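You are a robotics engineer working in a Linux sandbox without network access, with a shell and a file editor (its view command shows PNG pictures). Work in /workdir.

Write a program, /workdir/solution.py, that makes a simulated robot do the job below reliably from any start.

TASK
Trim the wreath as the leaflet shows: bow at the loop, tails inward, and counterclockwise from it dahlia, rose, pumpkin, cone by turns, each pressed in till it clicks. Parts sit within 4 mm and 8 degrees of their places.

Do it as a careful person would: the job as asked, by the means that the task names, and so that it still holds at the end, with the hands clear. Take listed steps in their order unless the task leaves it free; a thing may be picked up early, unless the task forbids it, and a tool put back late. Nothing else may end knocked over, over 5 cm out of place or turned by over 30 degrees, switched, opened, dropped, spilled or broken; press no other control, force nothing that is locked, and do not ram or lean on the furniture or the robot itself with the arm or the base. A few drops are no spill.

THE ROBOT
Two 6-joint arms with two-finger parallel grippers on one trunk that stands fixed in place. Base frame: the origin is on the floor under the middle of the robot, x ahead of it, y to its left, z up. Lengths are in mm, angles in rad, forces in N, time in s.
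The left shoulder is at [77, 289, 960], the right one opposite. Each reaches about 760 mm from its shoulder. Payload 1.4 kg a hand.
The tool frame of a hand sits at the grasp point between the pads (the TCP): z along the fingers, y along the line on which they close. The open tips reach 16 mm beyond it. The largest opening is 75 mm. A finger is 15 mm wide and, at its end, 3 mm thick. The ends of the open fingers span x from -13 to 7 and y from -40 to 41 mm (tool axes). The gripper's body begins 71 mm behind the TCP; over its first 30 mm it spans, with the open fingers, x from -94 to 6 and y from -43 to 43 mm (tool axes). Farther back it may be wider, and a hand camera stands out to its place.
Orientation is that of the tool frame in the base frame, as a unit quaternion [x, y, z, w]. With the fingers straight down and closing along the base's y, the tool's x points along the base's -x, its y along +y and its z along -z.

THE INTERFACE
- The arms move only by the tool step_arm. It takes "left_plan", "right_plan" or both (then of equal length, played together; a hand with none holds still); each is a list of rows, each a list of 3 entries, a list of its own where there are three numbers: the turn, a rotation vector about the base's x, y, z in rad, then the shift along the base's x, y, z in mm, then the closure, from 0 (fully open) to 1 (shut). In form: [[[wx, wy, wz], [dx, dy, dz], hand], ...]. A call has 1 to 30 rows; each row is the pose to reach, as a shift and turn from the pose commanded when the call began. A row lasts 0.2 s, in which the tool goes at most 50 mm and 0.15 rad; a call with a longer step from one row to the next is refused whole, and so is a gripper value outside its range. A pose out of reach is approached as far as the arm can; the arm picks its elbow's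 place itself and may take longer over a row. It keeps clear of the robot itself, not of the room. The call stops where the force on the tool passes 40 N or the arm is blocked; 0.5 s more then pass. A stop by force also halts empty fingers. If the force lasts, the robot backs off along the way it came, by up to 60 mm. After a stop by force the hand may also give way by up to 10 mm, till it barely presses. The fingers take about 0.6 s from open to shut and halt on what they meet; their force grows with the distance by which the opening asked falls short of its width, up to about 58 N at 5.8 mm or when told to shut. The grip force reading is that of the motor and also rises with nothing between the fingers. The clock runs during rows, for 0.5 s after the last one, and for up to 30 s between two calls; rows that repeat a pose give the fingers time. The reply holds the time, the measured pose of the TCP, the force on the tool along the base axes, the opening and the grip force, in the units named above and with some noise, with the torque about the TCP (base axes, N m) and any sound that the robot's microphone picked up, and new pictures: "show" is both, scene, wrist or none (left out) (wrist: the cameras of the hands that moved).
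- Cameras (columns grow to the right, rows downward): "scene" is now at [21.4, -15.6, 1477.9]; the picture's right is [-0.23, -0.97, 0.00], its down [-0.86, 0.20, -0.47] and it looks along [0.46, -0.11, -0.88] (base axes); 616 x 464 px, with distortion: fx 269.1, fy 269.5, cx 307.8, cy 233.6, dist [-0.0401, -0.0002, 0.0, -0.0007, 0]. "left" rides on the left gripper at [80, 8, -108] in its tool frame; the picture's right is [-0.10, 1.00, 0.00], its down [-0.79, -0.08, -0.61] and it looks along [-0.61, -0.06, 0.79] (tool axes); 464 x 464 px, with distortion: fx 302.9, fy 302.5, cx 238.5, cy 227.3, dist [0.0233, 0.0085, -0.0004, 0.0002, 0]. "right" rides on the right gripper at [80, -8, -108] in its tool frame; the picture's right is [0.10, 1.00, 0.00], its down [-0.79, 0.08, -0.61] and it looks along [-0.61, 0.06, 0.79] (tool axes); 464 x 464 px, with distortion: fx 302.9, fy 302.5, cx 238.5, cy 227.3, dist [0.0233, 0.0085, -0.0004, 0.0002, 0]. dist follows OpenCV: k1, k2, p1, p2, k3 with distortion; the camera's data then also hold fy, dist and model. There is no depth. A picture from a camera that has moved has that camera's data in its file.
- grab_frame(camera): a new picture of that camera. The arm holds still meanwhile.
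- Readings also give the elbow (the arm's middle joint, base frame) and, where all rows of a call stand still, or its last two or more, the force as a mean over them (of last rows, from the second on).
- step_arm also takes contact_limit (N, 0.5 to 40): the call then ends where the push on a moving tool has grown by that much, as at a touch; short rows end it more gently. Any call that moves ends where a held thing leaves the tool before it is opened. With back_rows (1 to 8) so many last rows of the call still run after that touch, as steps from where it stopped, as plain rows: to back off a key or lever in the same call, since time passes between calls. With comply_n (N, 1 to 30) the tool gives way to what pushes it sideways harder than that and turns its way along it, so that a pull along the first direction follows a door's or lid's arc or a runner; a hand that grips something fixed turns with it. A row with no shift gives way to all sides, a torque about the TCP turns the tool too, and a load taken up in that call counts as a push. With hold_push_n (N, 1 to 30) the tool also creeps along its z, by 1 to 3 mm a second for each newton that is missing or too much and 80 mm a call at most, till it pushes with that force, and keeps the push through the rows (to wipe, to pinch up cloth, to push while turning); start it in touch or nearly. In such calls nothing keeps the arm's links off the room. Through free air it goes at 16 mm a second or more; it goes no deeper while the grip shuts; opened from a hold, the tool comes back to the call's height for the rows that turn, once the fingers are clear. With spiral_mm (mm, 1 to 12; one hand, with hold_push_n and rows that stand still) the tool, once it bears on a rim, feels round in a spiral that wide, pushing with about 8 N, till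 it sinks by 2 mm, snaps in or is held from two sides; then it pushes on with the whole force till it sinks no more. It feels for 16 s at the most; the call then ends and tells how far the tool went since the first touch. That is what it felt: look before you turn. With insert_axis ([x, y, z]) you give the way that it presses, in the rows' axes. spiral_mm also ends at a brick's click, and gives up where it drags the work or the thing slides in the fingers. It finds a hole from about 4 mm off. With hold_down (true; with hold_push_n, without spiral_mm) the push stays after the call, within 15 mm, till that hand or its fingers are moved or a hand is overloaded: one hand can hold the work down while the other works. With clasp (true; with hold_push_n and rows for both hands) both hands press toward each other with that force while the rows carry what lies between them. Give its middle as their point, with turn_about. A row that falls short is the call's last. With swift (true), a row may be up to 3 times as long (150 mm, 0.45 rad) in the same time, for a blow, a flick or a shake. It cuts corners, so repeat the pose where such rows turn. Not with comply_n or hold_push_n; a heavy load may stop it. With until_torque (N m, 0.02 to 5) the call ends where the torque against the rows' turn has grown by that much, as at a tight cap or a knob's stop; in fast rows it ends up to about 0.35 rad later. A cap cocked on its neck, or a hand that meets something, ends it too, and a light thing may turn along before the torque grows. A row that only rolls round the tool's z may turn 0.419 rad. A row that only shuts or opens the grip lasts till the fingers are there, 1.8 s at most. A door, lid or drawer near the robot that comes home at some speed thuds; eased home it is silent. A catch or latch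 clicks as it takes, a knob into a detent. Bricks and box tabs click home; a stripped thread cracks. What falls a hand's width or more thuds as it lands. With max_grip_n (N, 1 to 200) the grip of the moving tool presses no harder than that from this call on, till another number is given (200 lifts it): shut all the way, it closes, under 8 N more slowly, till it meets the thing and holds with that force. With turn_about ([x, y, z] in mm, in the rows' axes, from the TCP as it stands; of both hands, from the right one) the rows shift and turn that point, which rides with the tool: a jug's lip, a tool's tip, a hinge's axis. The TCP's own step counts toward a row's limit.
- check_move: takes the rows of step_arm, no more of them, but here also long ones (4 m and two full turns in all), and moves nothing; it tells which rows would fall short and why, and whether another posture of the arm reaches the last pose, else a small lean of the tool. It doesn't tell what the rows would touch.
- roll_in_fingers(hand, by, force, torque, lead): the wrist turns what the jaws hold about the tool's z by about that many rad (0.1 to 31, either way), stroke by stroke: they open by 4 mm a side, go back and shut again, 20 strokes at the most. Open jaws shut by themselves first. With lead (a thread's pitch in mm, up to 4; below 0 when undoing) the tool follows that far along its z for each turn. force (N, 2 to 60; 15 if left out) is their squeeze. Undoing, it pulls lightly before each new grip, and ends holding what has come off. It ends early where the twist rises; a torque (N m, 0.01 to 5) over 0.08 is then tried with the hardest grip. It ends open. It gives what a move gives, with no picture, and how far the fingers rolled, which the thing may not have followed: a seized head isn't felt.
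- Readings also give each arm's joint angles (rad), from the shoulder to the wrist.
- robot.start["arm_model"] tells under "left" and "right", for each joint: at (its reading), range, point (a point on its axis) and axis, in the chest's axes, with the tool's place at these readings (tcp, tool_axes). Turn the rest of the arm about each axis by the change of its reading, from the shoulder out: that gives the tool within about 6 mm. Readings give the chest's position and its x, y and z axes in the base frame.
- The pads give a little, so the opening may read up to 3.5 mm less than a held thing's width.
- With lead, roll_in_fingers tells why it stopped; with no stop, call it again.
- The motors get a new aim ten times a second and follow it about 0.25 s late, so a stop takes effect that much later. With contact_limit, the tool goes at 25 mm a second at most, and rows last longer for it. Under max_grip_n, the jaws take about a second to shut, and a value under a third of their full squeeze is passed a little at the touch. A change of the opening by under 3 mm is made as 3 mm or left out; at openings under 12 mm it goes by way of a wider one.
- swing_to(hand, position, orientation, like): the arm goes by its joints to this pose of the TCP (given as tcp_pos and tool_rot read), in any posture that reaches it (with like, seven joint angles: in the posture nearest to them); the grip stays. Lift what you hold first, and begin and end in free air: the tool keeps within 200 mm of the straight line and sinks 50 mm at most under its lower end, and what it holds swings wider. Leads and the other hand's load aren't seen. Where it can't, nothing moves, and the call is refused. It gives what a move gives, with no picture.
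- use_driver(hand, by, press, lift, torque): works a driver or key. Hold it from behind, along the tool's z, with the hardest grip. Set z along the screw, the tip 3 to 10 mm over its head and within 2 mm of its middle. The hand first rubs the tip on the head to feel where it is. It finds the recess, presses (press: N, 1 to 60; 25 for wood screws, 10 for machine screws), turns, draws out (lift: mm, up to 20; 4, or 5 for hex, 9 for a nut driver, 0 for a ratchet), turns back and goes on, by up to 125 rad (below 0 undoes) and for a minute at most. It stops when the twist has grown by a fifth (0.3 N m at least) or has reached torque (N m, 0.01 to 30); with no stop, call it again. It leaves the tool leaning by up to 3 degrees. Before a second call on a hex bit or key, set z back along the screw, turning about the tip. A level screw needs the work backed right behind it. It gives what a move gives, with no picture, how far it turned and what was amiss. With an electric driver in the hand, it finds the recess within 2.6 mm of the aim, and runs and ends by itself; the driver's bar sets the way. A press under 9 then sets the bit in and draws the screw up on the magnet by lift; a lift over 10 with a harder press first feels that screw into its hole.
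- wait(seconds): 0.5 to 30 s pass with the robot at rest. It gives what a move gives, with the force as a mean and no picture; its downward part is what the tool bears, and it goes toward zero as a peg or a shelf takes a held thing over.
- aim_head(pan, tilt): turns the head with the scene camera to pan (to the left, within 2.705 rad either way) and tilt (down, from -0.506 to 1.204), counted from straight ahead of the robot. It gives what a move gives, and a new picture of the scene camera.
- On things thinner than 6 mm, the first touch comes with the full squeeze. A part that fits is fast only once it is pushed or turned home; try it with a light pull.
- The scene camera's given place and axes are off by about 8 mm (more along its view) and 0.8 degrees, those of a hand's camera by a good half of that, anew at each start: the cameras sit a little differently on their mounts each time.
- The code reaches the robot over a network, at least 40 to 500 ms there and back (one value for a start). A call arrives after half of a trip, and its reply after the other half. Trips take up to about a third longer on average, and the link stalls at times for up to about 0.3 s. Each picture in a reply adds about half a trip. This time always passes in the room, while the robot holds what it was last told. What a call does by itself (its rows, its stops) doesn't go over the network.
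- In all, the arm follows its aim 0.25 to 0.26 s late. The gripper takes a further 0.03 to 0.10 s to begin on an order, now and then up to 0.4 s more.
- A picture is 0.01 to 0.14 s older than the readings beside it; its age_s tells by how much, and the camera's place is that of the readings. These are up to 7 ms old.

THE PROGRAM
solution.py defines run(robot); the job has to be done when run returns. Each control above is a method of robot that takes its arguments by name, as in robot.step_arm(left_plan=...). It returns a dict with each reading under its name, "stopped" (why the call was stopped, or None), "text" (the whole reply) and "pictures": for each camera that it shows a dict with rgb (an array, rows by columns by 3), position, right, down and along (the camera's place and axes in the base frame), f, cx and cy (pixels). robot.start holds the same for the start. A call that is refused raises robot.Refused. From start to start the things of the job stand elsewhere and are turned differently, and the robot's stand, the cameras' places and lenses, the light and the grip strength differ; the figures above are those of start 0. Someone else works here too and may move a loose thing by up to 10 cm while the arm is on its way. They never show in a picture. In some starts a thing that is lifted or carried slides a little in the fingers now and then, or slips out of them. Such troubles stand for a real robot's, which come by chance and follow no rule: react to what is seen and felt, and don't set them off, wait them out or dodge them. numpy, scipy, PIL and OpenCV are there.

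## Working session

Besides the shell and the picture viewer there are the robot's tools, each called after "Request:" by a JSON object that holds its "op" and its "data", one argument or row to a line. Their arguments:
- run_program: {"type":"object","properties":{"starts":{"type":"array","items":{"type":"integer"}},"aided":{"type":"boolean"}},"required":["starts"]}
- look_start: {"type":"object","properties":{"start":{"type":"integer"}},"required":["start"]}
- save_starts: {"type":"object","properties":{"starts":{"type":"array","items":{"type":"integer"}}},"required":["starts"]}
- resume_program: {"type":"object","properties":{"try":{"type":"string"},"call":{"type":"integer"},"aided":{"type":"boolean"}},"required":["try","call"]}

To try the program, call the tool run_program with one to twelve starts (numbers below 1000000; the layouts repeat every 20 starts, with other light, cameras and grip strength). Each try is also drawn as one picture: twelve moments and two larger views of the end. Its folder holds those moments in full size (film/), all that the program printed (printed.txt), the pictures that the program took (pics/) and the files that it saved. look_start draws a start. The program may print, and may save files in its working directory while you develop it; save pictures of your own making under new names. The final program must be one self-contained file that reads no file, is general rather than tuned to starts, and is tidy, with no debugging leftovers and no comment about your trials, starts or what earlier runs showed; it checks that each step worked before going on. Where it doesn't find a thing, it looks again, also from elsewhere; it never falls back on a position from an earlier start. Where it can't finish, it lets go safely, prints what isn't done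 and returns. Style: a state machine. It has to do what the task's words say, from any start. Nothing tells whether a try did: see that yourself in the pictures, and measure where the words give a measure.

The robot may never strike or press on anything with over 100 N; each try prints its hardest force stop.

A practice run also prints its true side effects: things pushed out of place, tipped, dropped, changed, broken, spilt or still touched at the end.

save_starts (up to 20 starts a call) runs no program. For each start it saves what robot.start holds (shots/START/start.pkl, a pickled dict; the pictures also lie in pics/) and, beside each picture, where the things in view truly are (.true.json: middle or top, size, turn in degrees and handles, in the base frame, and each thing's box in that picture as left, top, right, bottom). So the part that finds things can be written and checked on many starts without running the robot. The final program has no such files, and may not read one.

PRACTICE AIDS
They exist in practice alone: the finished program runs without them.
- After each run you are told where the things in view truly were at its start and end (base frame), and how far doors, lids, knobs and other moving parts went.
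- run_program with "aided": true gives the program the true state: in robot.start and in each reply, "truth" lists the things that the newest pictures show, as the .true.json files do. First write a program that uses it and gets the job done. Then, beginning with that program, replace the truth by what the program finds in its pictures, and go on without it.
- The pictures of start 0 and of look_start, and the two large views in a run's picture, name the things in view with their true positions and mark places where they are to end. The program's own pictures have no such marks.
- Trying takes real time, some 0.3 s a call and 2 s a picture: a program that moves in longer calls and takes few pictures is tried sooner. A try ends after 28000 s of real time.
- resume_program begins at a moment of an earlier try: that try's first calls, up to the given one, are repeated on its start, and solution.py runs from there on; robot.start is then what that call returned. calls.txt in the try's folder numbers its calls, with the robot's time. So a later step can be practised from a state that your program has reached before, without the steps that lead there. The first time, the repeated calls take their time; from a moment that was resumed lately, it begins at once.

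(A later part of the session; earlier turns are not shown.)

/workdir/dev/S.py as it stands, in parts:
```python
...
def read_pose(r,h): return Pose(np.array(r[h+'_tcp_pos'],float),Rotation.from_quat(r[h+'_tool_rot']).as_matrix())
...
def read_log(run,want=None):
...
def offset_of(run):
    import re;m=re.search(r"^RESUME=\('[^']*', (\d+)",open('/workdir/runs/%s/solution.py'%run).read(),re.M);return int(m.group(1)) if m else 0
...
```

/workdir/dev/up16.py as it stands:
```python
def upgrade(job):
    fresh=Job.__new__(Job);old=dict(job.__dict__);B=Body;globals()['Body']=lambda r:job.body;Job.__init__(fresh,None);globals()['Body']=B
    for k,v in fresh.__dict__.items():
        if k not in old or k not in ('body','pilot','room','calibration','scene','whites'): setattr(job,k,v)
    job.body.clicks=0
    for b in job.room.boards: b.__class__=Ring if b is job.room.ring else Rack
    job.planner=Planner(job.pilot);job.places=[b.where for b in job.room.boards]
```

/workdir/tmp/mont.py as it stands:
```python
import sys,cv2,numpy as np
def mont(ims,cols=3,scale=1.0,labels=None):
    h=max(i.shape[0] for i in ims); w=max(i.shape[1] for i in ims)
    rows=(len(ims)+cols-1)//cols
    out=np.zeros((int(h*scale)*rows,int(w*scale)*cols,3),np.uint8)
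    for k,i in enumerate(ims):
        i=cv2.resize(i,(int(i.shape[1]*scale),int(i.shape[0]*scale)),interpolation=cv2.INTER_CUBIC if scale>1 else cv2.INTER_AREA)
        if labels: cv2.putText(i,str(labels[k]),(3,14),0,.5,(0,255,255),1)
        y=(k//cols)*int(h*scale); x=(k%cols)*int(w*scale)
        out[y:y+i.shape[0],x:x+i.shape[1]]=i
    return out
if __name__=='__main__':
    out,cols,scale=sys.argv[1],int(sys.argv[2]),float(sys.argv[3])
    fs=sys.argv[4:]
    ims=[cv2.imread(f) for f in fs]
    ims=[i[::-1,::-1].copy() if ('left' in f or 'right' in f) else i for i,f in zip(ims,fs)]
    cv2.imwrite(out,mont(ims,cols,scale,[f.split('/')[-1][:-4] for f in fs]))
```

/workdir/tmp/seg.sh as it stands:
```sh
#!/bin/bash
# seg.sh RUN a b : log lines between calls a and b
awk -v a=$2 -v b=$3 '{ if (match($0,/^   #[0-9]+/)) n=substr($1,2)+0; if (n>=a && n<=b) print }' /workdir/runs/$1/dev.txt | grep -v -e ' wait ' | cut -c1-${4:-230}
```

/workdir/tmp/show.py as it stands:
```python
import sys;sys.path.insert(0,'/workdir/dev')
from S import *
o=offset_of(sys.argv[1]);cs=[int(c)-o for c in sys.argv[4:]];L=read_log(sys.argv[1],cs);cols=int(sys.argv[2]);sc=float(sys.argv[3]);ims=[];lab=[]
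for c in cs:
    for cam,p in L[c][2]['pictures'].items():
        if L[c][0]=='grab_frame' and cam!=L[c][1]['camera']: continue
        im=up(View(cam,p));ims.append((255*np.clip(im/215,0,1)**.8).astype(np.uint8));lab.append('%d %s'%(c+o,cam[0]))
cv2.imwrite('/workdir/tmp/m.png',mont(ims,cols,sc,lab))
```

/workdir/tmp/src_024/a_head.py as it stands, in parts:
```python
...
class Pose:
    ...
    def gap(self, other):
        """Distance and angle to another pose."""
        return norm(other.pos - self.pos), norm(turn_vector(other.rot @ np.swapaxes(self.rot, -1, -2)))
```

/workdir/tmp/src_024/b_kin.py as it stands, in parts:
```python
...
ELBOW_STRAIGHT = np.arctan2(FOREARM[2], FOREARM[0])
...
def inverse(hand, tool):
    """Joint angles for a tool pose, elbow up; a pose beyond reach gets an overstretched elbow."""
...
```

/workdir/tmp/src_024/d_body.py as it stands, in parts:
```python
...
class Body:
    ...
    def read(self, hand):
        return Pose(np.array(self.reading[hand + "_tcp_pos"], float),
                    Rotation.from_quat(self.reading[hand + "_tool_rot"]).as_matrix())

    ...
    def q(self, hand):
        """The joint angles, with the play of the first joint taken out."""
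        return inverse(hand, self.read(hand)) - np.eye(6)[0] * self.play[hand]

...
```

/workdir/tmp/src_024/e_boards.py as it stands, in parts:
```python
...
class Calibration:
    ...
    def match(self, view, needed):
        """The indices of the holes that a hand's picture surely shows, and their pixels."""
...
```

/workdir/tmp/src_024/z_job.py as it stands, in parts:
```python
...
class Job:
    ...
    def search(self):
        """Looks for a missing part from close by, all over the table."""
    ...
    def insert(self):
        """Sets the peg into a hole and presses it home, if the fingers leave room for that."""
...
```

```bash
cd /workdir && cat > tmp/r3.py <<'E'
import sys,glob,re;sys.path.insert(0,'/workdir/dev')
from S import *
def show(run,a,b,h):
    L=read_log(run,[]);o=offset_of(run);cmd=None
    for i in range(a,b+1):
        n,k,r=L[i-o]
        if h+'_tcp_pos' not in r: continue
        p=read_pose(r,h);q=inverse(h,p);pl=k.get(h+'_plan')
        print(i,n[:4],len(pl) if pl else '',np.array(pl[-1][1]) if pl else '',np.degrees(pl[-1][0]) if pl else '',p.pos,'bend %.2f'%(q[2]-ELBOW_STRAIGHT),'q',np.array(r[h+'_joint angles']) if h+'_joint angles' in r else '',r.get('clock'))
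show('024_start9',743,755,'right');print();show('024_start5',545,552,'right');print();show('024_start5',864,873,'left');print();show('024_start5',1003,1013,'left')
D=[]
for run in sorted(glob.glob('/workdir/runs/024_start*')):
    L=read_log(run.split('/')[-1],[])
    for i in range(1,len(L)-1):
        if L[i][0]=='step_arm' and L[i+1][0]=='wait':
            h='left' if 'left_plan' in L[i][1] else 'right'
            a,b=read_pose(L[i][2],h),read_pose(L[i+1][2],h);q=inverse(h,b)
            D.append((q[2]-ELBOW_STRAIGHT,a.gap(b)[0],abs(q[4]-np.pi/2)))
D=np.array(D)
for lo,hi in ((0,.3),(.3,.4),(.4,.5),(.5,.6),(.6,.7),(.7,.8),(.8,1),(1,1.3),(1.3,3)):
    d=D[(D[:,0]>lo)&(D[:,0]<=hi),1]
    if len(d): print(lo,hi,len(d),np.percentile(d,[50,90,100]))
E
python3 tmp/r3.py
```

```text
743 step 19 [ 28.38 -60.68  -9.13] [-42.5   33.39 113.86] [ 679.7 -382.3  858.6] bend 0.75 q [-0.13  0.99  0.    0.98  0.46  1.4  -0.82] 1330.2
744 wait    [ 679.7 -382.8  859. ] bend 0.74 q [-0.13  0.99  0.    0.98  0.46  1.4  -0.82] 1331.3
745 wait    [ 679.7 -382.7  859. ] bend 0.74 q [-0.13  0.99  0.    0.98  0.46  1.4  -0.82] 1332.5
747 step 7 [ 25.17 -38.09 -98.76] [-0.13  0.21 -0.04] [ 705.2 -418.9  763.3] bend 0.49 q [-0.18  1.32  0.    0.72  0.4   1.37 -0.87] 1334.8
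748 step 1 [-0.41 -2.05 -3.06] [-0.13  0.21 -0.05] [ 705.8 -420.1  761.2] bend 0.46 q [-0.18  1.33  0.    0.71  0.41  1.37 -0.87] 1335.7
749 step 1 [-1.01 -0.85 -0.96] [ 0.08  0.   -0.05] [ 705.8 -420.1  761.5] bend 0.47 q [-0.18  1.33  0.    0.71  0.41  1.37 -0.87] 1336.5
750 step 2 [0. 0. 0.] [0. 0. 0.] [ 706.3 -420.5  761.3] bend 0.47 q [-0.19  1.33  0.    0.71  0.4   1.36 -0.87] 1338.2
751 step 2 [-0.04  0.29 28.  ] [-0.  0. -0.] [ 700.4 -419.3  772.9] bend 0.47 q [-0.19  1.3   0.    0.72  0.45  1.36 -0.87] 1339.3
752 step 1 [  5.99  -0.73 -11.6 ] [-0.2  -1.53  0.12] [ 710.4 -421.9  775.4] bend 0.44 q [-0.19  1.32  0.    0.69  0.42  1.36 -0.88] 1340.1
753 step 2 [0. 0. 0.] [0. 0. 0.] [ 710.6 -422.3  774.2] bend 0.46 q [-0.19  1.31  0.    0.7   0.41  1.36 -0.88] 1341.3
754 step 6 [-23.57  33.05  81.59] [-0.04  0.05 -0.02] [ 686.2 -391.4  849.2] bend 0.73 q [-0.14  1.02  0.    0.97  0.42  1.39 -0.84] 1343.2
755 step 2 [0. 0. 0.] [0. 0. 0.] [ 685.5 -391.3  848.5] bend 0.73 q [-0.14  1.02  0.    0.97  0.43  1.39 -0.84] 1344.4

545 step 10 [ 39.59 -62.03  -6.66] [24.38  6.06  0.52] [ 679.8 -281.   877.7] bend 0.92 q [-0.    0.88  0.    1.16  0.48  1.7   1.79] 969.5
546 wait    [ 679.8 -281.1  877.7] bend 0.92 q [-0.    0.88  0.    1.16  0.48  1.7   1.79] 970.7
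548 step 7 [  60.79  -18.21 -100.51] [-0.35  0.65  0.56] [ 759.7 -298.2  814.7] bend 0.21 q [-0.03  1.41  0.    0.44  0.57  1.68  1.75] 973.3
549 step 4 [-19.14  -1.25 -37.51] [ 0.3   5.82 -0.24] [ 756.3 -298.2  796.7] bend 0.10 q [-0.03  1.47  0.    0.36  0.62  1.68  1.76] 974.8
550 step 2 [-15.74  -1.25 -19.51] [-0.12  3.88  0.02] [ 745.2 -298.3  774.4] bend 0.18 q [-0.04  1.48  0.    0.41  0.63  1.67  1.76] 975.9
551 wait    [ 745.3 -298.6  774.7] bend 0.18 q [-0.04  1.48  0.    0.41  0.63  1.67  1.76] 977.1
552 step 7 [-63.56  18.44  98.81] [ 0.12  0.08 -0.01] [ 638.9 -283.   816. ] bend 0.96 q [-0.01  0.94  0.    1.2   0.58  1.69  1.77] 979.2

864 step 19 [ 2.11 -4.45  4.83] [-55.09  24.92 118.71] [630.2 369.4 841.9] bend 0.98 q [-0.18  0.87  0.    1.22  0.61  1.63  1.73] 1573.9
865 wait    [630.2 369.4 841.9] bend 0.98 q [-0.18  0.87  0.    1.22  0.61  1.63  1.73] 1575.0
867 step 7 [ 50.2   17.71 -91.22] [0.22 0.22 0.12] [685.6 387.1 759.6] bend 0.53 q [-0.19  1.28  0.    0.77  0.64  1.64  1.72] 1577.5
868 step 1 [-5.44  1.84 -8.92] [-0.46  1.2  -0.07] [680.1 391.1 751.9] bend 0.54 q [-0.2   1.29  0.    0.78  0.64  1.64  1.72] 1578.4
869 step 1 [ 0.05 -2.17 -1.22] [-0.32  0.14 -0.25] [678.8 387.7 747. ] bend 0.54 q [-0.2   1.3   0.    0.78  0.64  1.63  1.72] 1579.3
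870 step 2 [0. 0. 0.] [0. 0. 0.] [676.2 387.1 742.8] bend 0.53 q [-0.2   1.31  0.    0.77  0.65  1.62  1.71] 1580.6
871 step 2 [0. 0. 0.] [0. 0. 0.] [680.8 388.2 746.7] bend 0.53 q [-0.2   1.31  0.    0.77  0.64  1.62  1.72] 1581.9
872 wait    [680.8 388.2 746.7] bend 0.53 q [-0.2   1.31  0.    0.77  0.64  1.62  1.72] 1583.1
873 step 7 [-51.8  -19.13  96.5 ] [ 0.08  0.02 -0.  ] [625.5 368.3 836.8] bend 0.99 q [-0.18  0.87  0.    1.23  0.62  1.63  1.73] 1585.2

1003 step 21 [29.09  0.33 13.02] [ 84.48  10.52 -62.58] [668.4 373.4 854.2] bend 0.75 q [ 0.06  1.06  0.    0.99  0.63  2.02 -1.98] 1826.5
1004 wait    [668.4 373.4 854.2] bend 0.75 q [ 0.06  1.06  0.    0.99  0.63  2.02 -1.98] 1827.8
1006 step 6 [ 30.62 -15.   -97.31] [-0.03  0.42 -0.41] [693.5 362.2 748. ] bend 0.34 q [ 0.07  1.47  0.    0.58  0.68  2.02 -1.97] 1830.0
1007 step 1 [ 5.5  -3.84  8.89] [-0.43 -2.08  0.15] [708.9 358.8 769.4] bend 0.32 q [ 0.08  1.45  0.    0.56  0.64  2.02 -1.97] 1830.9
1008 step 2 [ -9.91  -0.47 -12.51] [ 0.21  2.61 -0.03] [701.1 355.7 758.1] bend 0.36 q [ 0.09  1.45  0.    0.6   0.63  2.03 -1.97] 1832.0
1009 step 2 [0. 0. 0.] [0. 0. 0.] [698.4 355.3 755.6] bend 0.39 q [ 0.09  1.44  0.    0.62  0.63  2.03 -1.96] 1833.3
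1010 step 2 [ 0.11 -0.06 27.97] [ 0.  0. -0.] [693.5 356.6 771.6] bend 0.39 q [ 0.09  1.4   0.    0.63  0.69  2.03 -1.96] 1834.4
1011 step 6 [ 0.58 -0.19 89.69] [ 0.  0. -0.] [687.9 356.7 841.7] bend 0.19 q [ 0.09  1.35  0.    0.42  0.99  2.03 -1.96] 1836.3
1012 step 14 [-226.99 -333.51   52.45] [-65.42  -8.07  65.  ] [462.5  26.3 908.1] bend 1.15 q [0.62 0.58 0.   1.4  0.68 1.64 0.01] 1840.2
1013 wait    [464.5  25.7 910. ] bend 1.15 q [0.62 0.58 0.   1.39 0.68 1.64 0.01] 1841.4
0 0.3 6 [0.38 2.79 3.38]
0.3 0.4 11 [0.32 5.51 9.21]
0.4 0.5 25 [ 0.3   2.65 10.75]
0.5 0.6 21 [0.17 1.   3.19]
0.6 0.7 70 [0.16 1.25 2.88]
0.7 0.8 82 [0.14 0.64 2.21]
0.8 1 225 [0.14 0.96 6.51]
1 1.3 346 [0.14 0.72 3.18]
1.3 3 1215 [0.1  0.54 2.59]
```

```bash
cd /workdir && tmp/seg.sh 024_start16 803 935 200 | grep -v -E '^   #[0-9]+ (grab|[lr] +[0-9]{2} )' | head -120
```

```text
  holes [32 15 16  0  1] True moved [2.3 0.3 0. ] slid 1.26
   #806 r  3 [ 21.8   2.7 -13.9] -> [596.1 -31.2 891.6] F [ 1.2  0.6 -0.4] w 40.8 50.7 t 1386.1 
   #807 r  3 [ -2.4  -2.2 -63.1] -> [592.  -34.5 834.1] F [0.6 0.5 0.4] w 40.8 51.1 t 1387.2 
   #808 r  3 [  1.3   1.  -14. ] -> [591.5 -34.4 817.3] F [-0.5 -0.5  0.1] w 40.8 50.9 t 1388.4 
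   #809 r  2 [1.6 1.3 2.8] -> [594.5 -34.  821. ] F [-0.6 -0.6 -0.8] w 40.8 50.4 t 1389.3 
   #810 r  2 [-1.2  0.5 -0.9] -> [594.1 -33.5 821. ] F [ 0.  -0.8  0.1] w 40.8 50.6 t 1390.3 
   #811 r  2 [-1.1  0.5 -0.9] -> [593.5 -31.9 820.6] F [-1.9 -0.8 -0.1] w 40.8 51.0 t 1391.3 
   #812 r  7 [-14.7  -7.3 -30.2] -> [593.3 -33.5 812.1] F [-1.7  0.3  2.8] w 40.8 50.7 t 1393.2 
  partly [-0.3 -0.8 -4.4] [-1.7  0.3  2.8]
  partly [ 0.1 -0.6 -5.5] [ 0.4 -0.1  6.3]
PECK [ 0.7 -0.6  4.1] [ 0.7  0.  -6.3] surface 0.00 [-0.2 -0.6  8.5]
   #815 r  7 [31.4 15.9 35.5] -> [598.1 -30.9 813.6] F [1.  0.2 3.1] w 40.8 51.1 t 1401.3 
PRESS 22.00 slant 0.15 lag 172.27 [ 6.8  2.7 -3.4] [-1.1 -1.1  0.9]
PRESS 28.00 slant 0.15 lag 216.25 [12.6  5.1 -4. ] [-1.3 -0.9  1. ]
   #818 r  2 [ -4.3  -1.5 -10.9] -> [603.3 -26.2 811.5] F [-3.2 -2.1  6. ] w 40.8 50.7 t 1410.9 
SET 15 pecks 1 room 9.45 tip [10.9  5.7 -5.5]
   #819 r  2 [0. 0. 0.] -> [593.2 -30.  791.7] F [-1.5 -1.1  2.2] w 49.7 0.0 t 1412.0 
   #820 r  5 [ 0.2 -0.3 77.9] -> [587.6 -33.3 852.4] F [-0.1 -0.4 -0.7] w 49.7 0.1 t 1413.6 
   #821 r  2 [0. 0. 0.] -> [586.7 -32.9 853.6] F [ 0.1 -0.3  0.8] w 74.8 0.0 t 1414.7 
== examine #821 t 1414.70 cpu 153 mb 214 10:21:15
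   #829 r  6 [-31.9  53.4  -1.9] -> [536.7 -26.6 889. ] F [-1.4 -0.4 -0.5] w 74.8 0.0 t 1429.5 
EXAMINE pumpkin right [615.8 -45.4 791.6] tilt 89.28 score 1127.89 head 0.43 stem 7.51 true ([611.0, -41.0, 788.0], 0, 176.0)
== pick #835 t 1436.10 cpu 155 mb 214 10:21:37
GRASP right cost 1.17 [612.5 -46.6 795.2] z [ 6.6  2.5 -7.1] open 61.00 axis in hand [ 7.1 -0.  -7.1]
   #836 r  2 [0. 0. 0.] -> [597.1 -77.8 884.2] F [-0.2 -0.2 -0.3] w 60.8 0.0 t 1438.0 
  last look 1477.04
   #840 r  4 [ -4.1  16.7 -59.7] -> [602.2 -26.  821.4] F [-0.5 -0.4 -0.1] w 60.8 0.1 t 1447.1 
   #841 r  1 [-0.8 -1.9 -2.7] -> [601.  -27.1 817.5] F [0.8 0.2 0.9] w 60.8 0.1 t 1447.9 
   #842 r  1 [ 0.4 -0.8  1.2] -> [599.6 -28.5 813.6] F [ 0.   0.5 -0.1] w 60.8 0.0 t 1448.6 
SETBACK the way to the pumpkin is blocked 
== recover #842 t 1448.60 cpu 155 mb 214 10:21:46
   #844 r  4 [  2.5 -12.1  65.8] -> [601.1 -40.4 876.1] F [ 2.1  0.8 -0.2] w 60.8 0.0 t 1451.0 
== choose #844 t 1451.00 cpu 155 mb 214 10:21:48
   #846 r  2 [0. 0. 0.] -> [ 486.5 -300.8 1269.1] F [-0.7 -0.5 -0.4] w 74.8 0.1 t 1455.3 
spots [([635.0, -44.0], 0.97), ([356.0, -360.0], 0.91), ([557.0, 181.0], 0.51), ([404.0, -44.0], 0.42)]
== examine #847 t 1455.30 cpu 157 mb 214 10:21:55
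   #854 r  6 [-20.3  28.6   9.5] -> [575.6 -50.2 881.6] F [0.3 0.3 1. ] w 74.8 0.1 t 1467.5 
   #857 r  4 [  8.7 -12.9  -1.2] -> [585.5 -61.4 887.9] F [-0.6 -0.7  0.5] w 74.8 0.1 t 1470.4 
EXAMINE pumpkin right [616.9 -45.6 790.6] tilt 105.00 score 1232.94 head 0.62 stem 0.00 true ([611.0, -41.0, 788.0], 0, 176.0)
== pick #859 t 1471.50 cpu 158 mb 214 10:22:12
GRASP right cost 1.21 [613.4 -46.2 794.2] z [ 6.9  1.2 -7.1] open 61.00 axis in hand [ 9.1  0.  -4.2]
   #860 r  2 [0. 0. 0.] -> [585.6 -61.6 887.9] F [-0.8 -0.7 -0.1] w 60.8 0.2 t 1473.4 
   #861 r  4 [ 3.9 54.1 -6.5] -> [587.6  -7.  880.5] F [-0.9 -0.6 -0.3] w 60.8 0.0 t 1474.8 
  last look 1556.54
   #864 r  4 [ 13.4 -19.1 -65.6] -> [602.8 -25.6 815.8] F [ 2.   2.1 -0.8] w 60.8 0.0 t 1477.4 
   #865 r  1 [-0.8 -2.4 -0.9] -> [601.2 -27.5 813.1] F [1.4 1.2 0.3] w 60.8 0.0 t 1478.3 
   #866 r  1 [ 0.8 -0.5  1.8] -> [601.3 -29.1 812.8] F [ 0.   0.5 -1.2] w 60.8 0.0 t 1479.1 
   #867 r  2 [0. 0. 0.] -> [601.5 -29.5 813.1] F [0.3 0.3 0.7] w 40.5 51.2 t 1480.2 
   #868 r  2 [ 0.1 -0.2 27.8] -> [600.5 -30.  834.9] F [ 1.1  0.7 -1.2] w 40.5 51.0 t 1481.2 
   #869 r  3 [ 0.2 -0.3 44.6] -> [601.5 -30.4 879.2] F [-0.5  0.3 -1. ] w 40.5 50.8 t 1482.3 
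== inspect #869 t 1482.30 cpu 158 mb 214 10:22:23
   #870 r  5 [-94.6 113.8  45.3] -> [507.4  82.9 924.9] F [1.2 1.3 0.9] w 40.5 51.5 t 1483.9 
INSPECT right w 40.50 middle [-4.2  0.4  5.5] axis [-6.2 -3.5 -7.1] tip moved [51.6 12.5 11.3] score 1120.42 head 0.61 stem 79.67 doubt 0.66 0.94
  seat cost 0.86
== insert #875 t 1489.30 cpu 159 mb 214 10:22:35
SEAT 15 cost 0.86 z [ 7.  -1.1 -7.1]
   #877 r  6 [  63.8 -117.5  -18.1] -> [570.  -32.9 910.7] F [-2.1 -1.7 -0.6] w 40.5 51.0 t 1495.1 
  holes [15 16  0] True moved [-0.4 -1.9  0. ] slid 0.81
   #880 r  3 [ 18.8  -1.7 -20.4] -> [591.9 -31.1 893.9] F [1.8 1.2 0.2] w 40.5 50.9 t 1497.5 
   #881 r  4 [ -3.2  -3.1 -70. ] -> [586.  -37.5 823.4] F [-1.2 -1.3  0.1] w 40.5 51.0 t 1498.8 
   #882 r  2 [ 2.2  3.2 -8. ] -> [586.9 -36.4 814.9] F [-1.6 -0.8  0.6] w 40.5 51.5 t 1499.8 
   #883 r  2 [1.2 2.2 0.5] -> [590.2 -34.1 816.6] F [ 1.9  0.4 -0.8] w 40.5 50.5 t 1500.7 
   #884 r  2 [-2.3  0.5 -1.2] -> [588.1 -33.  814.1] F [ 1.3  0.2 -0.3] w 40.5 51.4 t 1501.7 
   #885 r  2 [-0.8  0.5  1.3] -> [587.4 -33.1 812.8] F [ 0.3  0.7 -0.5] w 40.5 51.3 t 1502.6 
   #886 r  6 [-13.6  -6.  -26.9] -> [585.1 -34.4 807.3] F [-0.4  0.8  4.3] w 40.5 51.3 t 1504.4 
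  partly [-3.8 -1.5 -4.5] [-0.4  0.8  4.3]
  partly [-4.4 -1.9 -5.5] [-0.5  0.2  6.4]
PECK [-0.5 -0.5  0.8] [-5.8 -1.9 -6.7] surface 0.00 [1.5 0.9 6. ]
   #889 r  7 [25.4 12.1 35.3] -> [586.8 -32.2 808.5] F [-0.6 -0.3  2.1] w 40.5 51.2 t 1512.1 
SET 15 pecks 1 room -0.43 tip [-0.2  0.2 -3.6]
   #890 r  2 [0. 0. 0.] -> [584.3 -34.2 804.7] F [-0.3  1.2  0.7] w 49.4 0.2 t 1513.2 
   #891 r  5 [-6.  26.7 71.8] -> [575.9  -8.1 867.4] F [ 0.  -0.1 -0.2] w 49.4 0.0 t 1514.8 
   #892 r  2 [0. 0. 0.] -> [576.5  -8.5 867.5] F [ 1.2  0.1 -0.1] w 75.1 0.1 t 1515.9 
== examine #892 t 1515.90 cpu 159 mb 214 10:23:10
   #900 r  6 [-33.9  55.7  -0.1] -> [536.  -28.9 889.5] F [ 0.6  0.2 -0.4] w 75.1 0.1 t 1530.6 
EXAMINE pumpkin right [610.4 -52.6 781.8] tilt 0.02 score 1073.70 head 0.15 stem 7.25 true ([608.0, -50.0, 782.0], 21, 138.0)
== pick #905 t 1536.40 cpu 161 mb 214 10:23:31
GRASP right cost 0.34 [607.9 -54.7 785.7] z [ 4.9  4.1 -7.7] open 61.00 axis in hand [-6.4  0.  -7.7]
   #906 r  2 [0. 0. 0.] -> [596.5 -80.9 882.6] F [-0.3 -0.5 -0.6] w 61.0 0.1 t 1538.3 
  last look 804.47
   #910 r  4 [ -3.4   4.4 -60.7] -> [598.5 -35.7 812.1] F [0.3 0.7 1.3] w 61.0 0.0 t 1544.0 
   #911 r  1 [-0.9 -0.5 -6.2] -> [596.1 -35.5 806.1] F [-0.9 -0.9 -0.4] w 61.0 0.0 t 1544.8 
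   #912 r  1 [ 1.5 -0.7 -0.2] -> [596.3 -35.7 805.9] F [-0.6 -0.2 -0.2] w 61.0 0.0 t 1545.5 
   #913 r  2 [0. 0. 0.] -> [597.6 -36.3 805.7] F [-0.5 -0.2  1.9] w 41.9 51.3 t 1546.7 
   #914 r  2 [ 0.  -0.1 27.8] -> [588.7 -41.5 808.3] F [-1.2 -0.9 -2.7] w 41.9 50.4 t 1547.6 
   #915 r  1 [ 9.5  4.1 -2.6] -> [595.9 -36.5 812.7] F [-2.2 -1.1 -0.2] w 41.9 50.4 t 1548.4 
   #916 r  2 [0. 0. 0.] -> [602.7 -34.3 820.8] F [ 0.5  0.7 -0.9] w 51.0 0.0 t 1549.5 
   #917 r  3 [-0.4  0.4 51.6] -> [604.5 -33.7 873.7] F [-0.9 -1.1 -0.3] w 51.0 0.0 t 1550.7 
   #918 r  2 [0. 0. 0.] -> [606.5 -33.  877.9] F [1.6 0.1 0.4] w 74.8 0.0 t 1551.9 
SETBACK the pumpkin is stuck 
== recover #918 t 1551.90 cpu 161 mb 214 10:23:46
== choose #919 t 1552.90 cpu 161 mb 214 10:23:47
spots [([606.0, -52.0], 0.97), ([354.0, -358.0], 0.91), ([553.0, 185.0], 0.54), ([404.0, -42.0], 0.47)]
== examine #921 t 1556.10 cpu 163 mb 214 10:23:53
EXAMINE pumpkin right [602.2 -53.2 780.7] tilt 0.04 score 1787.17 head 0.86 stem 0.00 true ([597.0, -48.0, 775.0], 0, 144.0)
== press_home #934 t 1579.60 cpu 165 mb 214 10:24:17
TAMP right [602.2 -53.2 794.7] z [ 4.3  2.5 -8.7]
   #935 r  2 [0. 0. 0.] -> [ 570.4 -111.4  881.5] F [-0.2 -0.5 -0.5] w 14.0 0.0 t 1581.6 
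```

```bash
cd /workdir && cat > tmp/r4.py <<'E'
import glob,re,sys
for f in sorted(glob.glob('/workdir/runs/%s*/dev.txt'%sys.argv[1])):
    L=open(f).read().split('\n');kind=None
    cur=[];n=0
    for l in L:
        m=re.match(r'   #(\d+)',l)
        if m: n=m.group(1)
        if l.startswith('EXAMINE'): kind=l.split()[1]
        if l.startswith('SEAT'): cur=[]
        v=lambda s:[list(map(float,x.split())) for x in re.findall(r'\[([^\]]*)\]',s)]
        if l.startswith('  partly'): a=v(l);cur.append('p%.1f/%.1f'%(a[0][2],a[1][2]))
        if l.startswith('PECK'): a=v(l);cur.append('P%.1f/%.1f(s%s)|'%(a[1][2],a[2][2],re.search(r'surface (\S+)',l).group(1)[:4]))
        if l.startswith('PRESS') and cur is not None: a=v(l);cur.append('S%.1f'%a[0][2])
        if re.match(r'(DONE|SET) \d+ pecks',l):
            a=v(l)
            if any(c[0]=='p' for c in cur) or a[0][2]>-11: print(f.split('/')[-2][4:],n,kind,' '.join(cur[-9:]),l.split()[0],'room',l.split()[5],a[0])
E
python3 tmp/r4.py 024; python3 tmp/r4.py 021 | head -40
```

```text
start0 225 dahlia P-0.4/5.4(s0.00)| P-0.3/6.8(s-0.3)| P-0.5/5.6(s-0.3)| p-6.4/0.9 P-10.8/0.0(s-0.3)| S-13.9 DONE room 2.95 [2.7, 3.5, -14.0]
start0 486 pumpkin p-6.0/0.7 P-14.2/3.2(s0.00)| S-14.2 DONE room 10.45 [-3.1, -1.3, -14.3]
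start0 608 pumpkin p-5.9/1.3 P-13.1/1.3(s0.00)| S-13.4 S-13.4 SET room 9.79 [-3.7, -5.1, -13.4]
start0 700 cone p-3.8/0.5 P-7.4/0.5(s0.00)| S-14.2 DONE room 15.09 [-0.8, 0.8, -14.4]
start11 221 dahlia p-5.2/0.9 P-11.2/0.8(s0.00)| S-13.6 S-13.4 SET room 6.01 [-1.5, -1.3, -13.6]
start11 380 rose p-5.3/-0.1 P-9.6/-0.1(s0.00)| S-13.8 DONE room 8.84 [0.9, -0.8, -14.1]
start11 498 pumpkin p-4.3/0.3 P-9.5/0.1(s0.00)| S-14.4 DONE room 6.82 [-0.4, 0.1, -14.5]
start11 698 pumpkin P-1.4/4.5(s0.00)| P-1.9/2.7(s-1.3)| P-1.1/3.2(s-1.6)| p-2.8/1.4 P-11.8/1.0(s-1.3)| S-13.5 DONE room 9.31 [-2.5, -1.7, -14.4]
start11 744 cone P-1.7/5.6(s0.00)| p-7.1/1.0 P-14.1/2.5(s-1.6)| S-15.2 DONE room 14.51 [-2.7, 0.6, -15.2]
start11 823 cone p-4.7/1.6 P-9.2/1.3(s0.00)| S-14.5 DONE room 10.78 [0.4, 0.0, -14.6]
start11 960 cone p-4.3/1.1 P-9.1/0.6(s0.00)| S-14.4 DONE room 16.44 [-0.2, -0.3, -14.6]
start16 117 dahlia p-4.3/5.0 p-5.1/7.0 P-6.2/8.5(s0.00)| S-16.2 DONE room 6.25 [0.3, 1.3, -16.7]
start16 168 dahlia p-2.8/2.7 p-3.3/5.1 P-4.0/6.5(s0.00)| P-11.4/0.6(s-4.0)| S-15.6 DONE room 6.31 [1.3, -2.0, -15.8]
start16 209 dahlia p-4.5/0.5 P-15.6/3.3(s0.00)| S-15.1 DONE room 7.26 [-4.7, -1.3, -15.2]
start16 732 pumpkin p-3.6/3.9 P-11.2/0.8(s0.00)| S-16.1 DONE room 8.48 [0.2, -0.3, -16.3]
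start16 818 pumpkin p-4.4/2.8 p-5.5/6.3 P-6.3/8.5(s0.00)| S-3.4 S-4.0 SET room 9.45 [10.9, 5.7, -5.5]
start16 889 pumpkin p-4.5/4.3 p-5.5/6.4 P-6.7/6.0(s0.00)| SET room -0.43 [-0.2, 0.2, -3.6]
start16 979 pumpkin p-3.9/4.5 p-5.0/5.8 P-6.0/8.0(s0.00)| S-16.0 DONE room 11.65 [-0.4, -0.8, -17.4]
start16 1087 cone p-5.5/0.4 P-14.7/1.1(s0.00)| S-15.6 DONE room 17.27 [-7.4, -5.3, -15.8]
start16 1129 cone p-4.3/0.8 P-10.6/2.0(s0.00)| S-14.9 DONE room 16.27 [0.2, -0.3, -15.0]
start16 1293 bow p-4.4/2.0 p-5.8/2.9 P-7.3/5.8(s0.00)| SET room 1.27 [0.2, 2.5, -3.4]
start16 1356 bow p-5.8/0.6 P-15.8/2.4(s0.00)| SET room -1.56 [0.2, -0.6, -11.3]
start17 155 dahlia p-5.9/0.1 P-12.4/2.1(s0.00)| S-14.7 DONE room 6.20 [1.2, -1.3, -14.7]
start17 199 dahlia p-5.4/-0.1 P-10.9/0.5(s0.00)| S-13.9 DONE room 5.90 [-1.2, 0.1, -14.2]
start17 240 dahlia p-5.8/0.6 P-12.8/1.0(s0.00)| S-13.1 DONE room 6.19 [-1.0, -0.8, -13.6]
start17 371 rose P-1.2/3.5(s0.00)| P-0.9/3.6(s-1.2)| p-5.8/-0.6 P-13.5/2.4(s-1.0)| S-13.6 DONE room 9.10 [-3.9, 3.0, -14.3]
start17 422 rose P-0.9/4.7(s0.00)| P-0.8/6.3(s-0.8)| p-6.4/-0.1 P-13.2/2.0(s-0.8)| S-13.9 DONE room 6.64 [-0.9, 0.8, -14.5]
start17 551 pumpkin p-5.5/0.8 P-10.8/0.8(s0.00)| S-14.2 DONE room 8.07 [0.5, 0.0, -14.2]
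start17 651 pumpkin p-5.1/0.5 P-11.4/-0.6(s0.00)| S-14.2 DONE room 8.83 [-0.6, -1.5, -14.2]
start17 851 cone p-4.8/0.4 P-13.2/1.9(s0.00)| S-13.6 DONE room 16.23 [-3.4, 0.6, -13.9]
start2 202 dahlia P-0.6/4.4(s0.00)| p-4.7/1.5 P-9.0/0.6(s-0.5)| S-14.1 DONE room 4.99 [3.0, 1.5, -14.3]
start2 263 dahlia p-5.7/1.1 P-10.5/1.5(s0.00)| S-13.7 DONE room 4.11 [-0.6, 1.7, -14.0]
start2 390 rose P-0.5/5.6(s0.00)| p-3.4/0.9 P-7.9/0.6(s-0.5)| S-13.6 DONE room 9.48 [-0.8, 0.3, -13.9]
start2 433 rose p-5.6/1.1 P-12.1/-0.3(s0.00)| S-12.5 DONE room 10.07 [0.3, -1.2, -13.3]
start2 479 pumpkin p-5.4/0.2 P-9.4/1.0(s0.00)| S-14.4 DONE room 7.76 [0.4, -0.5, -14.9]
start2 1023 bow p-1.3/1.0 p-1.9/1.3 P-2.5/3.7(s0.00)| p-7.0/0.6 P-14.3/2.1(s-2.5)| SET room 2.83 [0.5, -0.2, -13.5]
start4 205 dahlia P-1.5/4.1(s0.00)| P-1.3/3.8(s-1.5)| p-7.4/0.2 P-12.0/0.6(s-1.4)| S-14.0 DONE room 4.90 [-0.1, 1.2, -14.4]
start4 421 rose p-2.2/1.5 p-5.1/1.1 P-8.7/0.8(s0.00)| S-14.1 DONE room 10.73 [2.3, 1.4, -14.8]
start4 500 rose p-2.0/1.4 P-7.7/0.4(s0.00)| S-13.4 DONE room 9.72 [0.6, -0.4, -14.4]
start4 634 pumpkin p-4.0/0.4 P-12.0/0.4(s0.00)| S-14.4 DONE room 8.03 [-2.7, 0.9, -14.6]
start4 684 pumpkin p-5.9/-0.5 P-11.9/0.2(s0.00)| S-14.8 DONE room 7.33 [-0.5, 1.2, -14.9]
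start5 98 dahlia p-5.4/1.4 P-9.5/0.3(s0.00)| S-14.2 DONE room 2.64 [-0.5, -1.0, -14.6]
start5 139 dahlia p-1.9/1.0 P-6.9/0.9(s0.00)| S-15.0 DONE room 6.05 [-1.3, -2.1, -15.3]
start5 186 dahlia p-3.6/0.1 P-9.5/0.0(s0.00)| S-14.3 DONE room 2.62 [0.4, 0.1, -14.7]
start5 229 dahlia p-5.5/1.6 P-13.7/2.2(s0.00)| S-12.8 DONE room 4.69 [-2.8, -3.7, -13.3]
start5 455 pumpkin P-1.2/4.9(s0.00)| p-6.7/0.0 P-12.0/0.3(s-1.1)| S-14.0 DONE room 7.85 [-0.4, 0.4, -14.3]
start5 738 pumpkin P-1.6/5.6(s0.00)| P-1.7/3.5(s-1.5)| P-1.4/5.3(s-1.6)| P-2.0/4.1(s-1.5)| P-1.3/3.6(s-1.6)| p-7.5/1.8 P-13.8/2.3(s-1.5)| S-13.3 DONE room 11.32 [-1.9, 0.3, -14.6]
start5 851 cone p-5.9/0.3 P-11.9/1.6(s0.00)| S-14.0 DONE room 14.87 [-0.6, 0.4, -14.3]
start5 932 cone p-3.4/0.4 P-8.6/0.5(s0.00)| S-15.2 DONE room 13.59 [-0.8, -2.9, -15.3]
start5 1089 bow p-5.9/0.3 P-13.9/1.6(s0.00)| SET room 0.45 [0.7, -0.2, -13.1]
start6 149 dahlia p-5.1/0.2 P-8.4/0.0(s0.00)| S-14.4 DONE room 3.64 [-0.3, 0.3, -14.4]
start6 234 dahlia p-5.2/1.0 P-10.0/0.7(s0.00)| S-14.4 DONE room 7.09 [-1.4, -1.4, -14.6]
start6 351 rose p-5.1/0.6 P-8.0/1.3(s0.00)| S-14.2 DONE room 11.18 [-0.2, 0.3, -14.6]
start6 393 rose p-5.4/1.0 P-10.8/0.3(s0.00)| S-14.0 DONE room 9.80 [-1.0, -2.5, -14.3]
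start6 519 pumpkin p-5.5/1.6 P-11.2/1.0(s0.00)| S-14.6 DONE room 6.93 [-0.7, 0.7, -14.5]
start6 559 pumpkin p-6.0/1.1 P-14.0/0.4(s0.00)| S-14.6 DONE room 6.92 [-6.5, 1.2, -15.2]
start6 714 pumpkin p-5.5/1.0 P-14.2/1.9(s0.00)| S-14.0 S-13.6 SET room 9.43 [-3.2, -4.7, -13.6]
start6 808 cone P-1.0/4.5(s0.00)| p-5.5/-0.6 P-8.4/1.3(s-0.9)| S-14.1 DONE room 13.92 [-0.5, -0.9, -14.3]
start6 955 cone p-5.7/0.8 P-11.1/0.9(s0.00)| S-14.1 DONE room 16.96 [0.0, 0.2, -14.5]
start7 148 dahlia P-1.6/3.4(s0.00)| p-4.7/1.8 P-10.5/0.6(s-1.6)| S-13.8 DONE room 3.85 [0.5, -2.2, -14.5]
start7 306 rose p-4.9/0.2 P-10.4/1.5(s0.00)| S-14.0 DONE room 11.74 [1.0, -0.4, -14.2]
start9 936 cone p-4.6/0.9 P-11.2/0.0(s0.00)| S-14.0 DONE room 15.25 [-1.3, -1.8, -14.2]
start1 78 dahlia p-5.4/0.4 P-10.4/0.7(s0.00)| S-14.2 S-15.2 S-17.6 DONE room 4.39 [-2.7, 0.5, -14.2]
start1 122 dahlia P-0.8/6.2(s0.00)| P-0.6/4.1(s-0.8)| p-5.9/0.5 P-12.7/2.9(s-0.6)| S-12.9 S-14.1 S-15.0 S-15.8 S-17.4 DONE room 3.00 [0.1, 0.4, -13.7]
start10 109 dahlia p-2.2/1.1 P-7.7/-0.6(s0.00)| S-13.1 S-13.9 S-14.8 S-15.5 DONE room 6.92 [-0.4, 1.1, -14.2]
start10 261 rose p-3.4/-1.0 P-8.7/0.2(s0.00)| S-13.2 S-14.7 S-15.6 S-17.5 DONE room 9.28 [-1.1, -2.0, -12.8]
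start10 302 rose P-1.1/3.5(s0.00)| p-6.5/0.3 P-12.9/2.0(s-1.0)| S-13.6 S-14.7 S-15.8 S-17.5 DONE room 11.41 [-3.9, -1.2, -13.9]
start10 426 pumpkin P-1.9/3.1(s0.00)| p-3.3/2.1 P-10.6/0.9(s-1.8)| S-14.6 S-15.7 S-16.8 S-18.3 DONE room 7.89 [-1.9, 0.5, -15.2]
start10 693 cone P-0.8/5.0(s0.00)| p-5.3/0.4 P-10.0/2.0(s-0.8)| S-13.4 S-14.4 S-15.4 S-16.2 S-17.6 DONE room 14.35 [-0.0, -0.4, -14.1]
start13 184 dahlia P-9.4/-0.5(s0.00)| SET room -0.66 [0.9, 0.4, -9.8]
start13 280 rose p-2.5/2.1 p-3.0/4.6 P-3.7/6.5(s0.00)| P-14.5/-0.3(s-3.6)| S-15.9 S-16.9 S-18.1 S-20.0 DONE room 9.50 [1.2, 1.9, -15.5]
start13 741 cone P-1.6/4.7(s0.00)| p-7.1/1.3 P-14.2/0.7(s-1.6)| S-14.3 S-14.7 S-15.3 S-16.9 DONE room 16.39 [1.6, -2.1, -15.0]
start13 969 bow p-3.5/3.9 p-4.8/4.7 P-7.1/8.3(s0.00)| SET room 3.16 [4.7, -2.8, -3.7]
start14 191 dahlia P-2.0/4.5(s0.00)| P-2.1/6.1(s-2.0)| p-4.9/0.1 p-8.0/0.2 P-13.7/0.6(s-2.0)| SET room -1.02 [-0.5, 3.9, -12.6]
start14 247 rose p-4.7/-0.2 P-9.2/0.5(s0.00)| S-13.8 S-13.9 S-14.2 S-15.5 DONE room 10.21 [-0.9, 0.4, -14.9]
start14 419 pumpkin P-2.0/6.5(s-1.9)| P-2.1/4.1(s-1.9)| p-6.5/0.4 P-10.7/1.3(s-1.9)| S-14.5 S-15.4 S-16.2 S-17.1 S-18.3 DONE room 9.52 [-1.7, 0.2, -15.6]
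start14 621 pumpkin P-1.5/5.6(s-1.2)| P-1.1/5.3(s-1.2)| P-1.2/7.1(s-1.2)| p-6.8/0.8 P-13.4/1.2(s-1.2)| S-14.0 S-14.3 S-14.8 S-15.8 DONE room 6.55 [-2.8, 1.3, -14.7]
start14 1218 bow P-1.5/2.4(s0.00)| P-1.6/3.8(s-1.5)| p-7.5/0.4 P-13.9/1.6(s-1.5)| S-14.1 S-15.2 S-16.9 DONE room 11.42 [-1.1, -0.5, -13.6]
start3 107 dahlia P-2.3/6.7(s-2.0)| P-1.8/4.1(s-2.0)| P-1.6/6.3(s-2.0)| P-1.9/4.6(s-1.9)| p-7.7/0.0 P-13.7/-0.1(s-1.9)| S-14.3 S-14.8 S-16.7 DONE room 6.86 [0.9, -3.4, -15.1]
start3 143 dahlia p-5.8/0.5 P-10.7/1.2(s0.00)| S-14.0 S-14.5 S-15.3 S-16.1 DONE room 4.86 [0.4, -0.6, -15.1]
start3 176 dahlia p-5.7/0.7 P-9.4/1.5(s0.00)| S-12.7 S-13.5 S-15.5 DONE room 3.77 [0.0, -1.2, -13.9]
start3 284 rose p-3.1/1.5 P-6.4/0.8(s0.00)| S-14.1 S-15.1 S-15.9 S-17.2 DONE room 9.79 [0.8, -1.7, -14.4]
start3 607 pumpkin p-3.2/1.2 P-10.7/1.4(s0.00)| S-14.9 S-15.5 S-16.2 S-16.7 S-18.0 DONE room 6.49 [-0.4, 0.8, -15.2]
start3 702 pumpkin P-1.1/4.0(s0.00)| p-5.5/0.2 P-13.2/3.8(s-1.0)| S-13.6 S-14.4 S-15.2 S-16.0 S-17.8 DONE room 7.43 [-4.8, -4.0, -14.2]
start3 796 cone p-4.7/0.4 P-9.5/1.5(s0.00)| S-13.9 S-14.3 S-16.1 DONE room 11.89 [1.0, -1.3, -15.0]
start3 875 cone p-2.7/4.8 p-2.9/4.3 P-3.3/7.6(s0.00)| P-10.1/1.0(s-3.3)| S-15.7 S-16.6 S-17.3 S-18.4 S-20.2 DONE room 12.61 [2.3, -3.0, -16.4]
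start3 969 cone p-3.1/6.0 P-9.7/1.7(s0.00)| S-15.0 S-15.6 S-16.0 S-16.9 S-18.3 DONE room 13.89 [-0.2, 0.2, -15.5]
start3 1021 bow P-2.0/2.6(s0.00)| p-3.7/0.6 P-8.1/0.1(s-2.0)| SET room -0.57 [1.2, -1.7, -10.0]
start8 114 dahlia p-5.5/-0.3 P-9.0/0.2(s0.00)| S-12.9 S-13.3 S-13.6 S-14.9 DONE room 6.16 [0.2, 0.6, -14.1]
start8 145 dahlia p-2.9/4.3 P-13.3/1.0(s0.00)| SET room -0.36 [-2.4, -1.8, -12.3]
start8 518 pumpkin p-5.6/-0.5 P-10.8/0.4(s0.00)| S-13.3 S-13.3 S-13.7 S-14.1 S-15.1 DONE room 7.29 [-1.7, -1.4, -14.0]
start8 993 cone p-3.7/0.8 P-10.4/2.7(s0.00)| S-14.3 S-15.5 S-16.0 S-17.8 S-18.7 S-19.5 S-21.0 DONE room 18.33 [-2.8, 3.0, -14.6]
start8 1070 cone P-0.9/6.0(s0.00)| p-4.5/0.7 P-7.5/1.7(s-0.9)| S-13.3 S-13.8 S-14.5 S-15.6 DONE room 11.95 [-0.5, -0.6, -13.8]
```

```bash
cd /workdir && tmp/seg.sh 024_start16 1036 1064 260; python3 tmp/show.py 024_start16 2 1.2 1027 1062
```

```text
   #1036 r  15 [-16.7  12.8  10. ] -> [ 507.2 -241.   877.7] F [-0.3  0.   0.5] w 75.1 0.1 t 1767.8 
   #1038 grab_frame {'camera': 'right'}
EXAMINE cone right [ 539.3 -250.5  787.9] tilt 0.02 score 2207.05 head 0.75 stem 20.89 true ([465.0, -47.0, 779.0], 0, -80.0)
== pick #1038 t 1768.80 cpu 185 mb 214 10:28:17
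GRASP right cost 0.17 [ 537.1 -253.2  791.4] z [ 4.5  5.4 -7.1] open 61.00 axis in hand [-7.1  0.  -7.1]
   #1039 r  2 [0. 0. 0.] -> [ 507.1 -241.   876.6] F [-0.1 -1.1  0.6] w 61.0 0.0 t 1774.3 
   #1040 r  13 [ 22.5  -5.8 -10.1] -> [ 531.1 -244.6  867.7] F [ 0.7 -0.2  0.5] w 61.0 0.0 t 1777.5 
   #1042 grab_frame {'camera': 'right'}
  last look 1923.09
   #1043 r  4 [ -1.4  -3.6 -59.8] -> [ 529.3 -249.4  808.2] F [0.4 0.8 1. ] w 61.0 0.1 t 1780.0 
   #1044 r  1 [ 0.3  1.1 -0.6] -> [ 529.2 -248.9  807.9] F [ 1.1 -0.9 -0.2] w 61.0 0.0 t 1780.8 
   #1045 r  1 [ 0.3  1.7 -0.3] -> [ 529.8 -247.8  807.7] F [-0.4 -0.5 -0.5] w 61.0 0.0 t 1781.5 
   #1046 r  2 [0. 0. 0.] -> [ 529.4 -247.7  806.7] F [-0.2  0.5  0.2] w 38.6 50.8 t 1782.7 
   #1047 r  2 [ 0.   0.2 27.7] -> [ 527.3 -247.4  829.3] F [-0.2 -0.3 -0.5] w 38.6 50.9 t 1783.7 
   #1048 r  4 [ 0.2  0.5 68.2] -> [ 527.8 -246.4  896.5] F [-0.7  0.4 -0.3] w 38.6 50.6 t 1785.0 
== inspect #1048 t 1785.00 cpu 186 mb 214 10:28:30
   #1049 r  9 [-27.  329.9  28. ] -> [500.4  85.7 930.6] F [-0.8 -0.6 -0.5] w 38.6 51.2 t 1787.4 
   #1051 grab_frame {'camera': 'right'}
   #1052 l  12 [ -14.8 -197.  -359.9] -> [470.2 104.1 905. ] F [-0.3 -0.3 -0.4] w 74.5 0.0 t 1791.9 
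   #1054 grab_frame {'camera': 'left'}
INSPECT right w 38.60 middle [-0.2  0.1  7.2] axis [-7.2  0.1 -6.9] tip moved [ 0.5 -0.4  1.5] score 1147.08 head 0.39 stem 86.70 doubt 0.98 1.16
  seat cost 0.14
== insert #1054 t 1793.00 cpu 187 mb 214 10:28:45
   #1055 l  14 [ 14.2 195.2 360.5] -> [ 486.5  297.4 1262.3] F [-1.1 -1.4 -0.8] w 74.5 0.1 t 1797.2 
SEAT 16 cost 0.14 z [ 4.4  5.7 -6.9]
   #1056 r  5 [  65.6 -120.2    6.4] -> [568.9 -37.4 947.5] F [-3.4 -0.5 -0.9] w 38.6 50.7 t 1798.9 
   #1060 grab_frame {'camera': 'right'}
  holes [16  4 19 21] True moved [4.3 1.  0. ] slid 0.19
   #1061 r  4 [ 35.8  48.6 -35.2] -> [601.3  10.  877.1] F [ 2.8  1.7 -0.6] w 38.6 51.4 t 1803.8 
   #1062 r  2 [ 1.3  2.5 29.1] -> [609.7  16.1 937.4] F [ 0.5 -0.1  0.8] w 38.6 51.3 t 1804.8 
SETBACK the right hand didn't get through 
== recover #1062 t 1804.80 cpu 188 mb 214 10:28:59
   #1064 r  13 [-123.7 -314.   331.9] -> [ 482.  -297.7 1262.2] F [1.  0.5 0.8] w 38.6 51.3 t 1809.0 Traceback (most recent call last):
  File "/workdir/tmp/show.py", line 8, in <module>
    cv2.imwrite('/workdir/tmp/m.png',mont(ims,cols,sc,lab))
                                     ~~~~^^^^^^^^^^^^^^^^^
  File "/workdir/tmp/mont.py", line 3, in mont
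    h=max(i.shape[0] for i in ims); w=max(i.shape[1] for i in ims)
ValueError: max() iterable argument is empty
```

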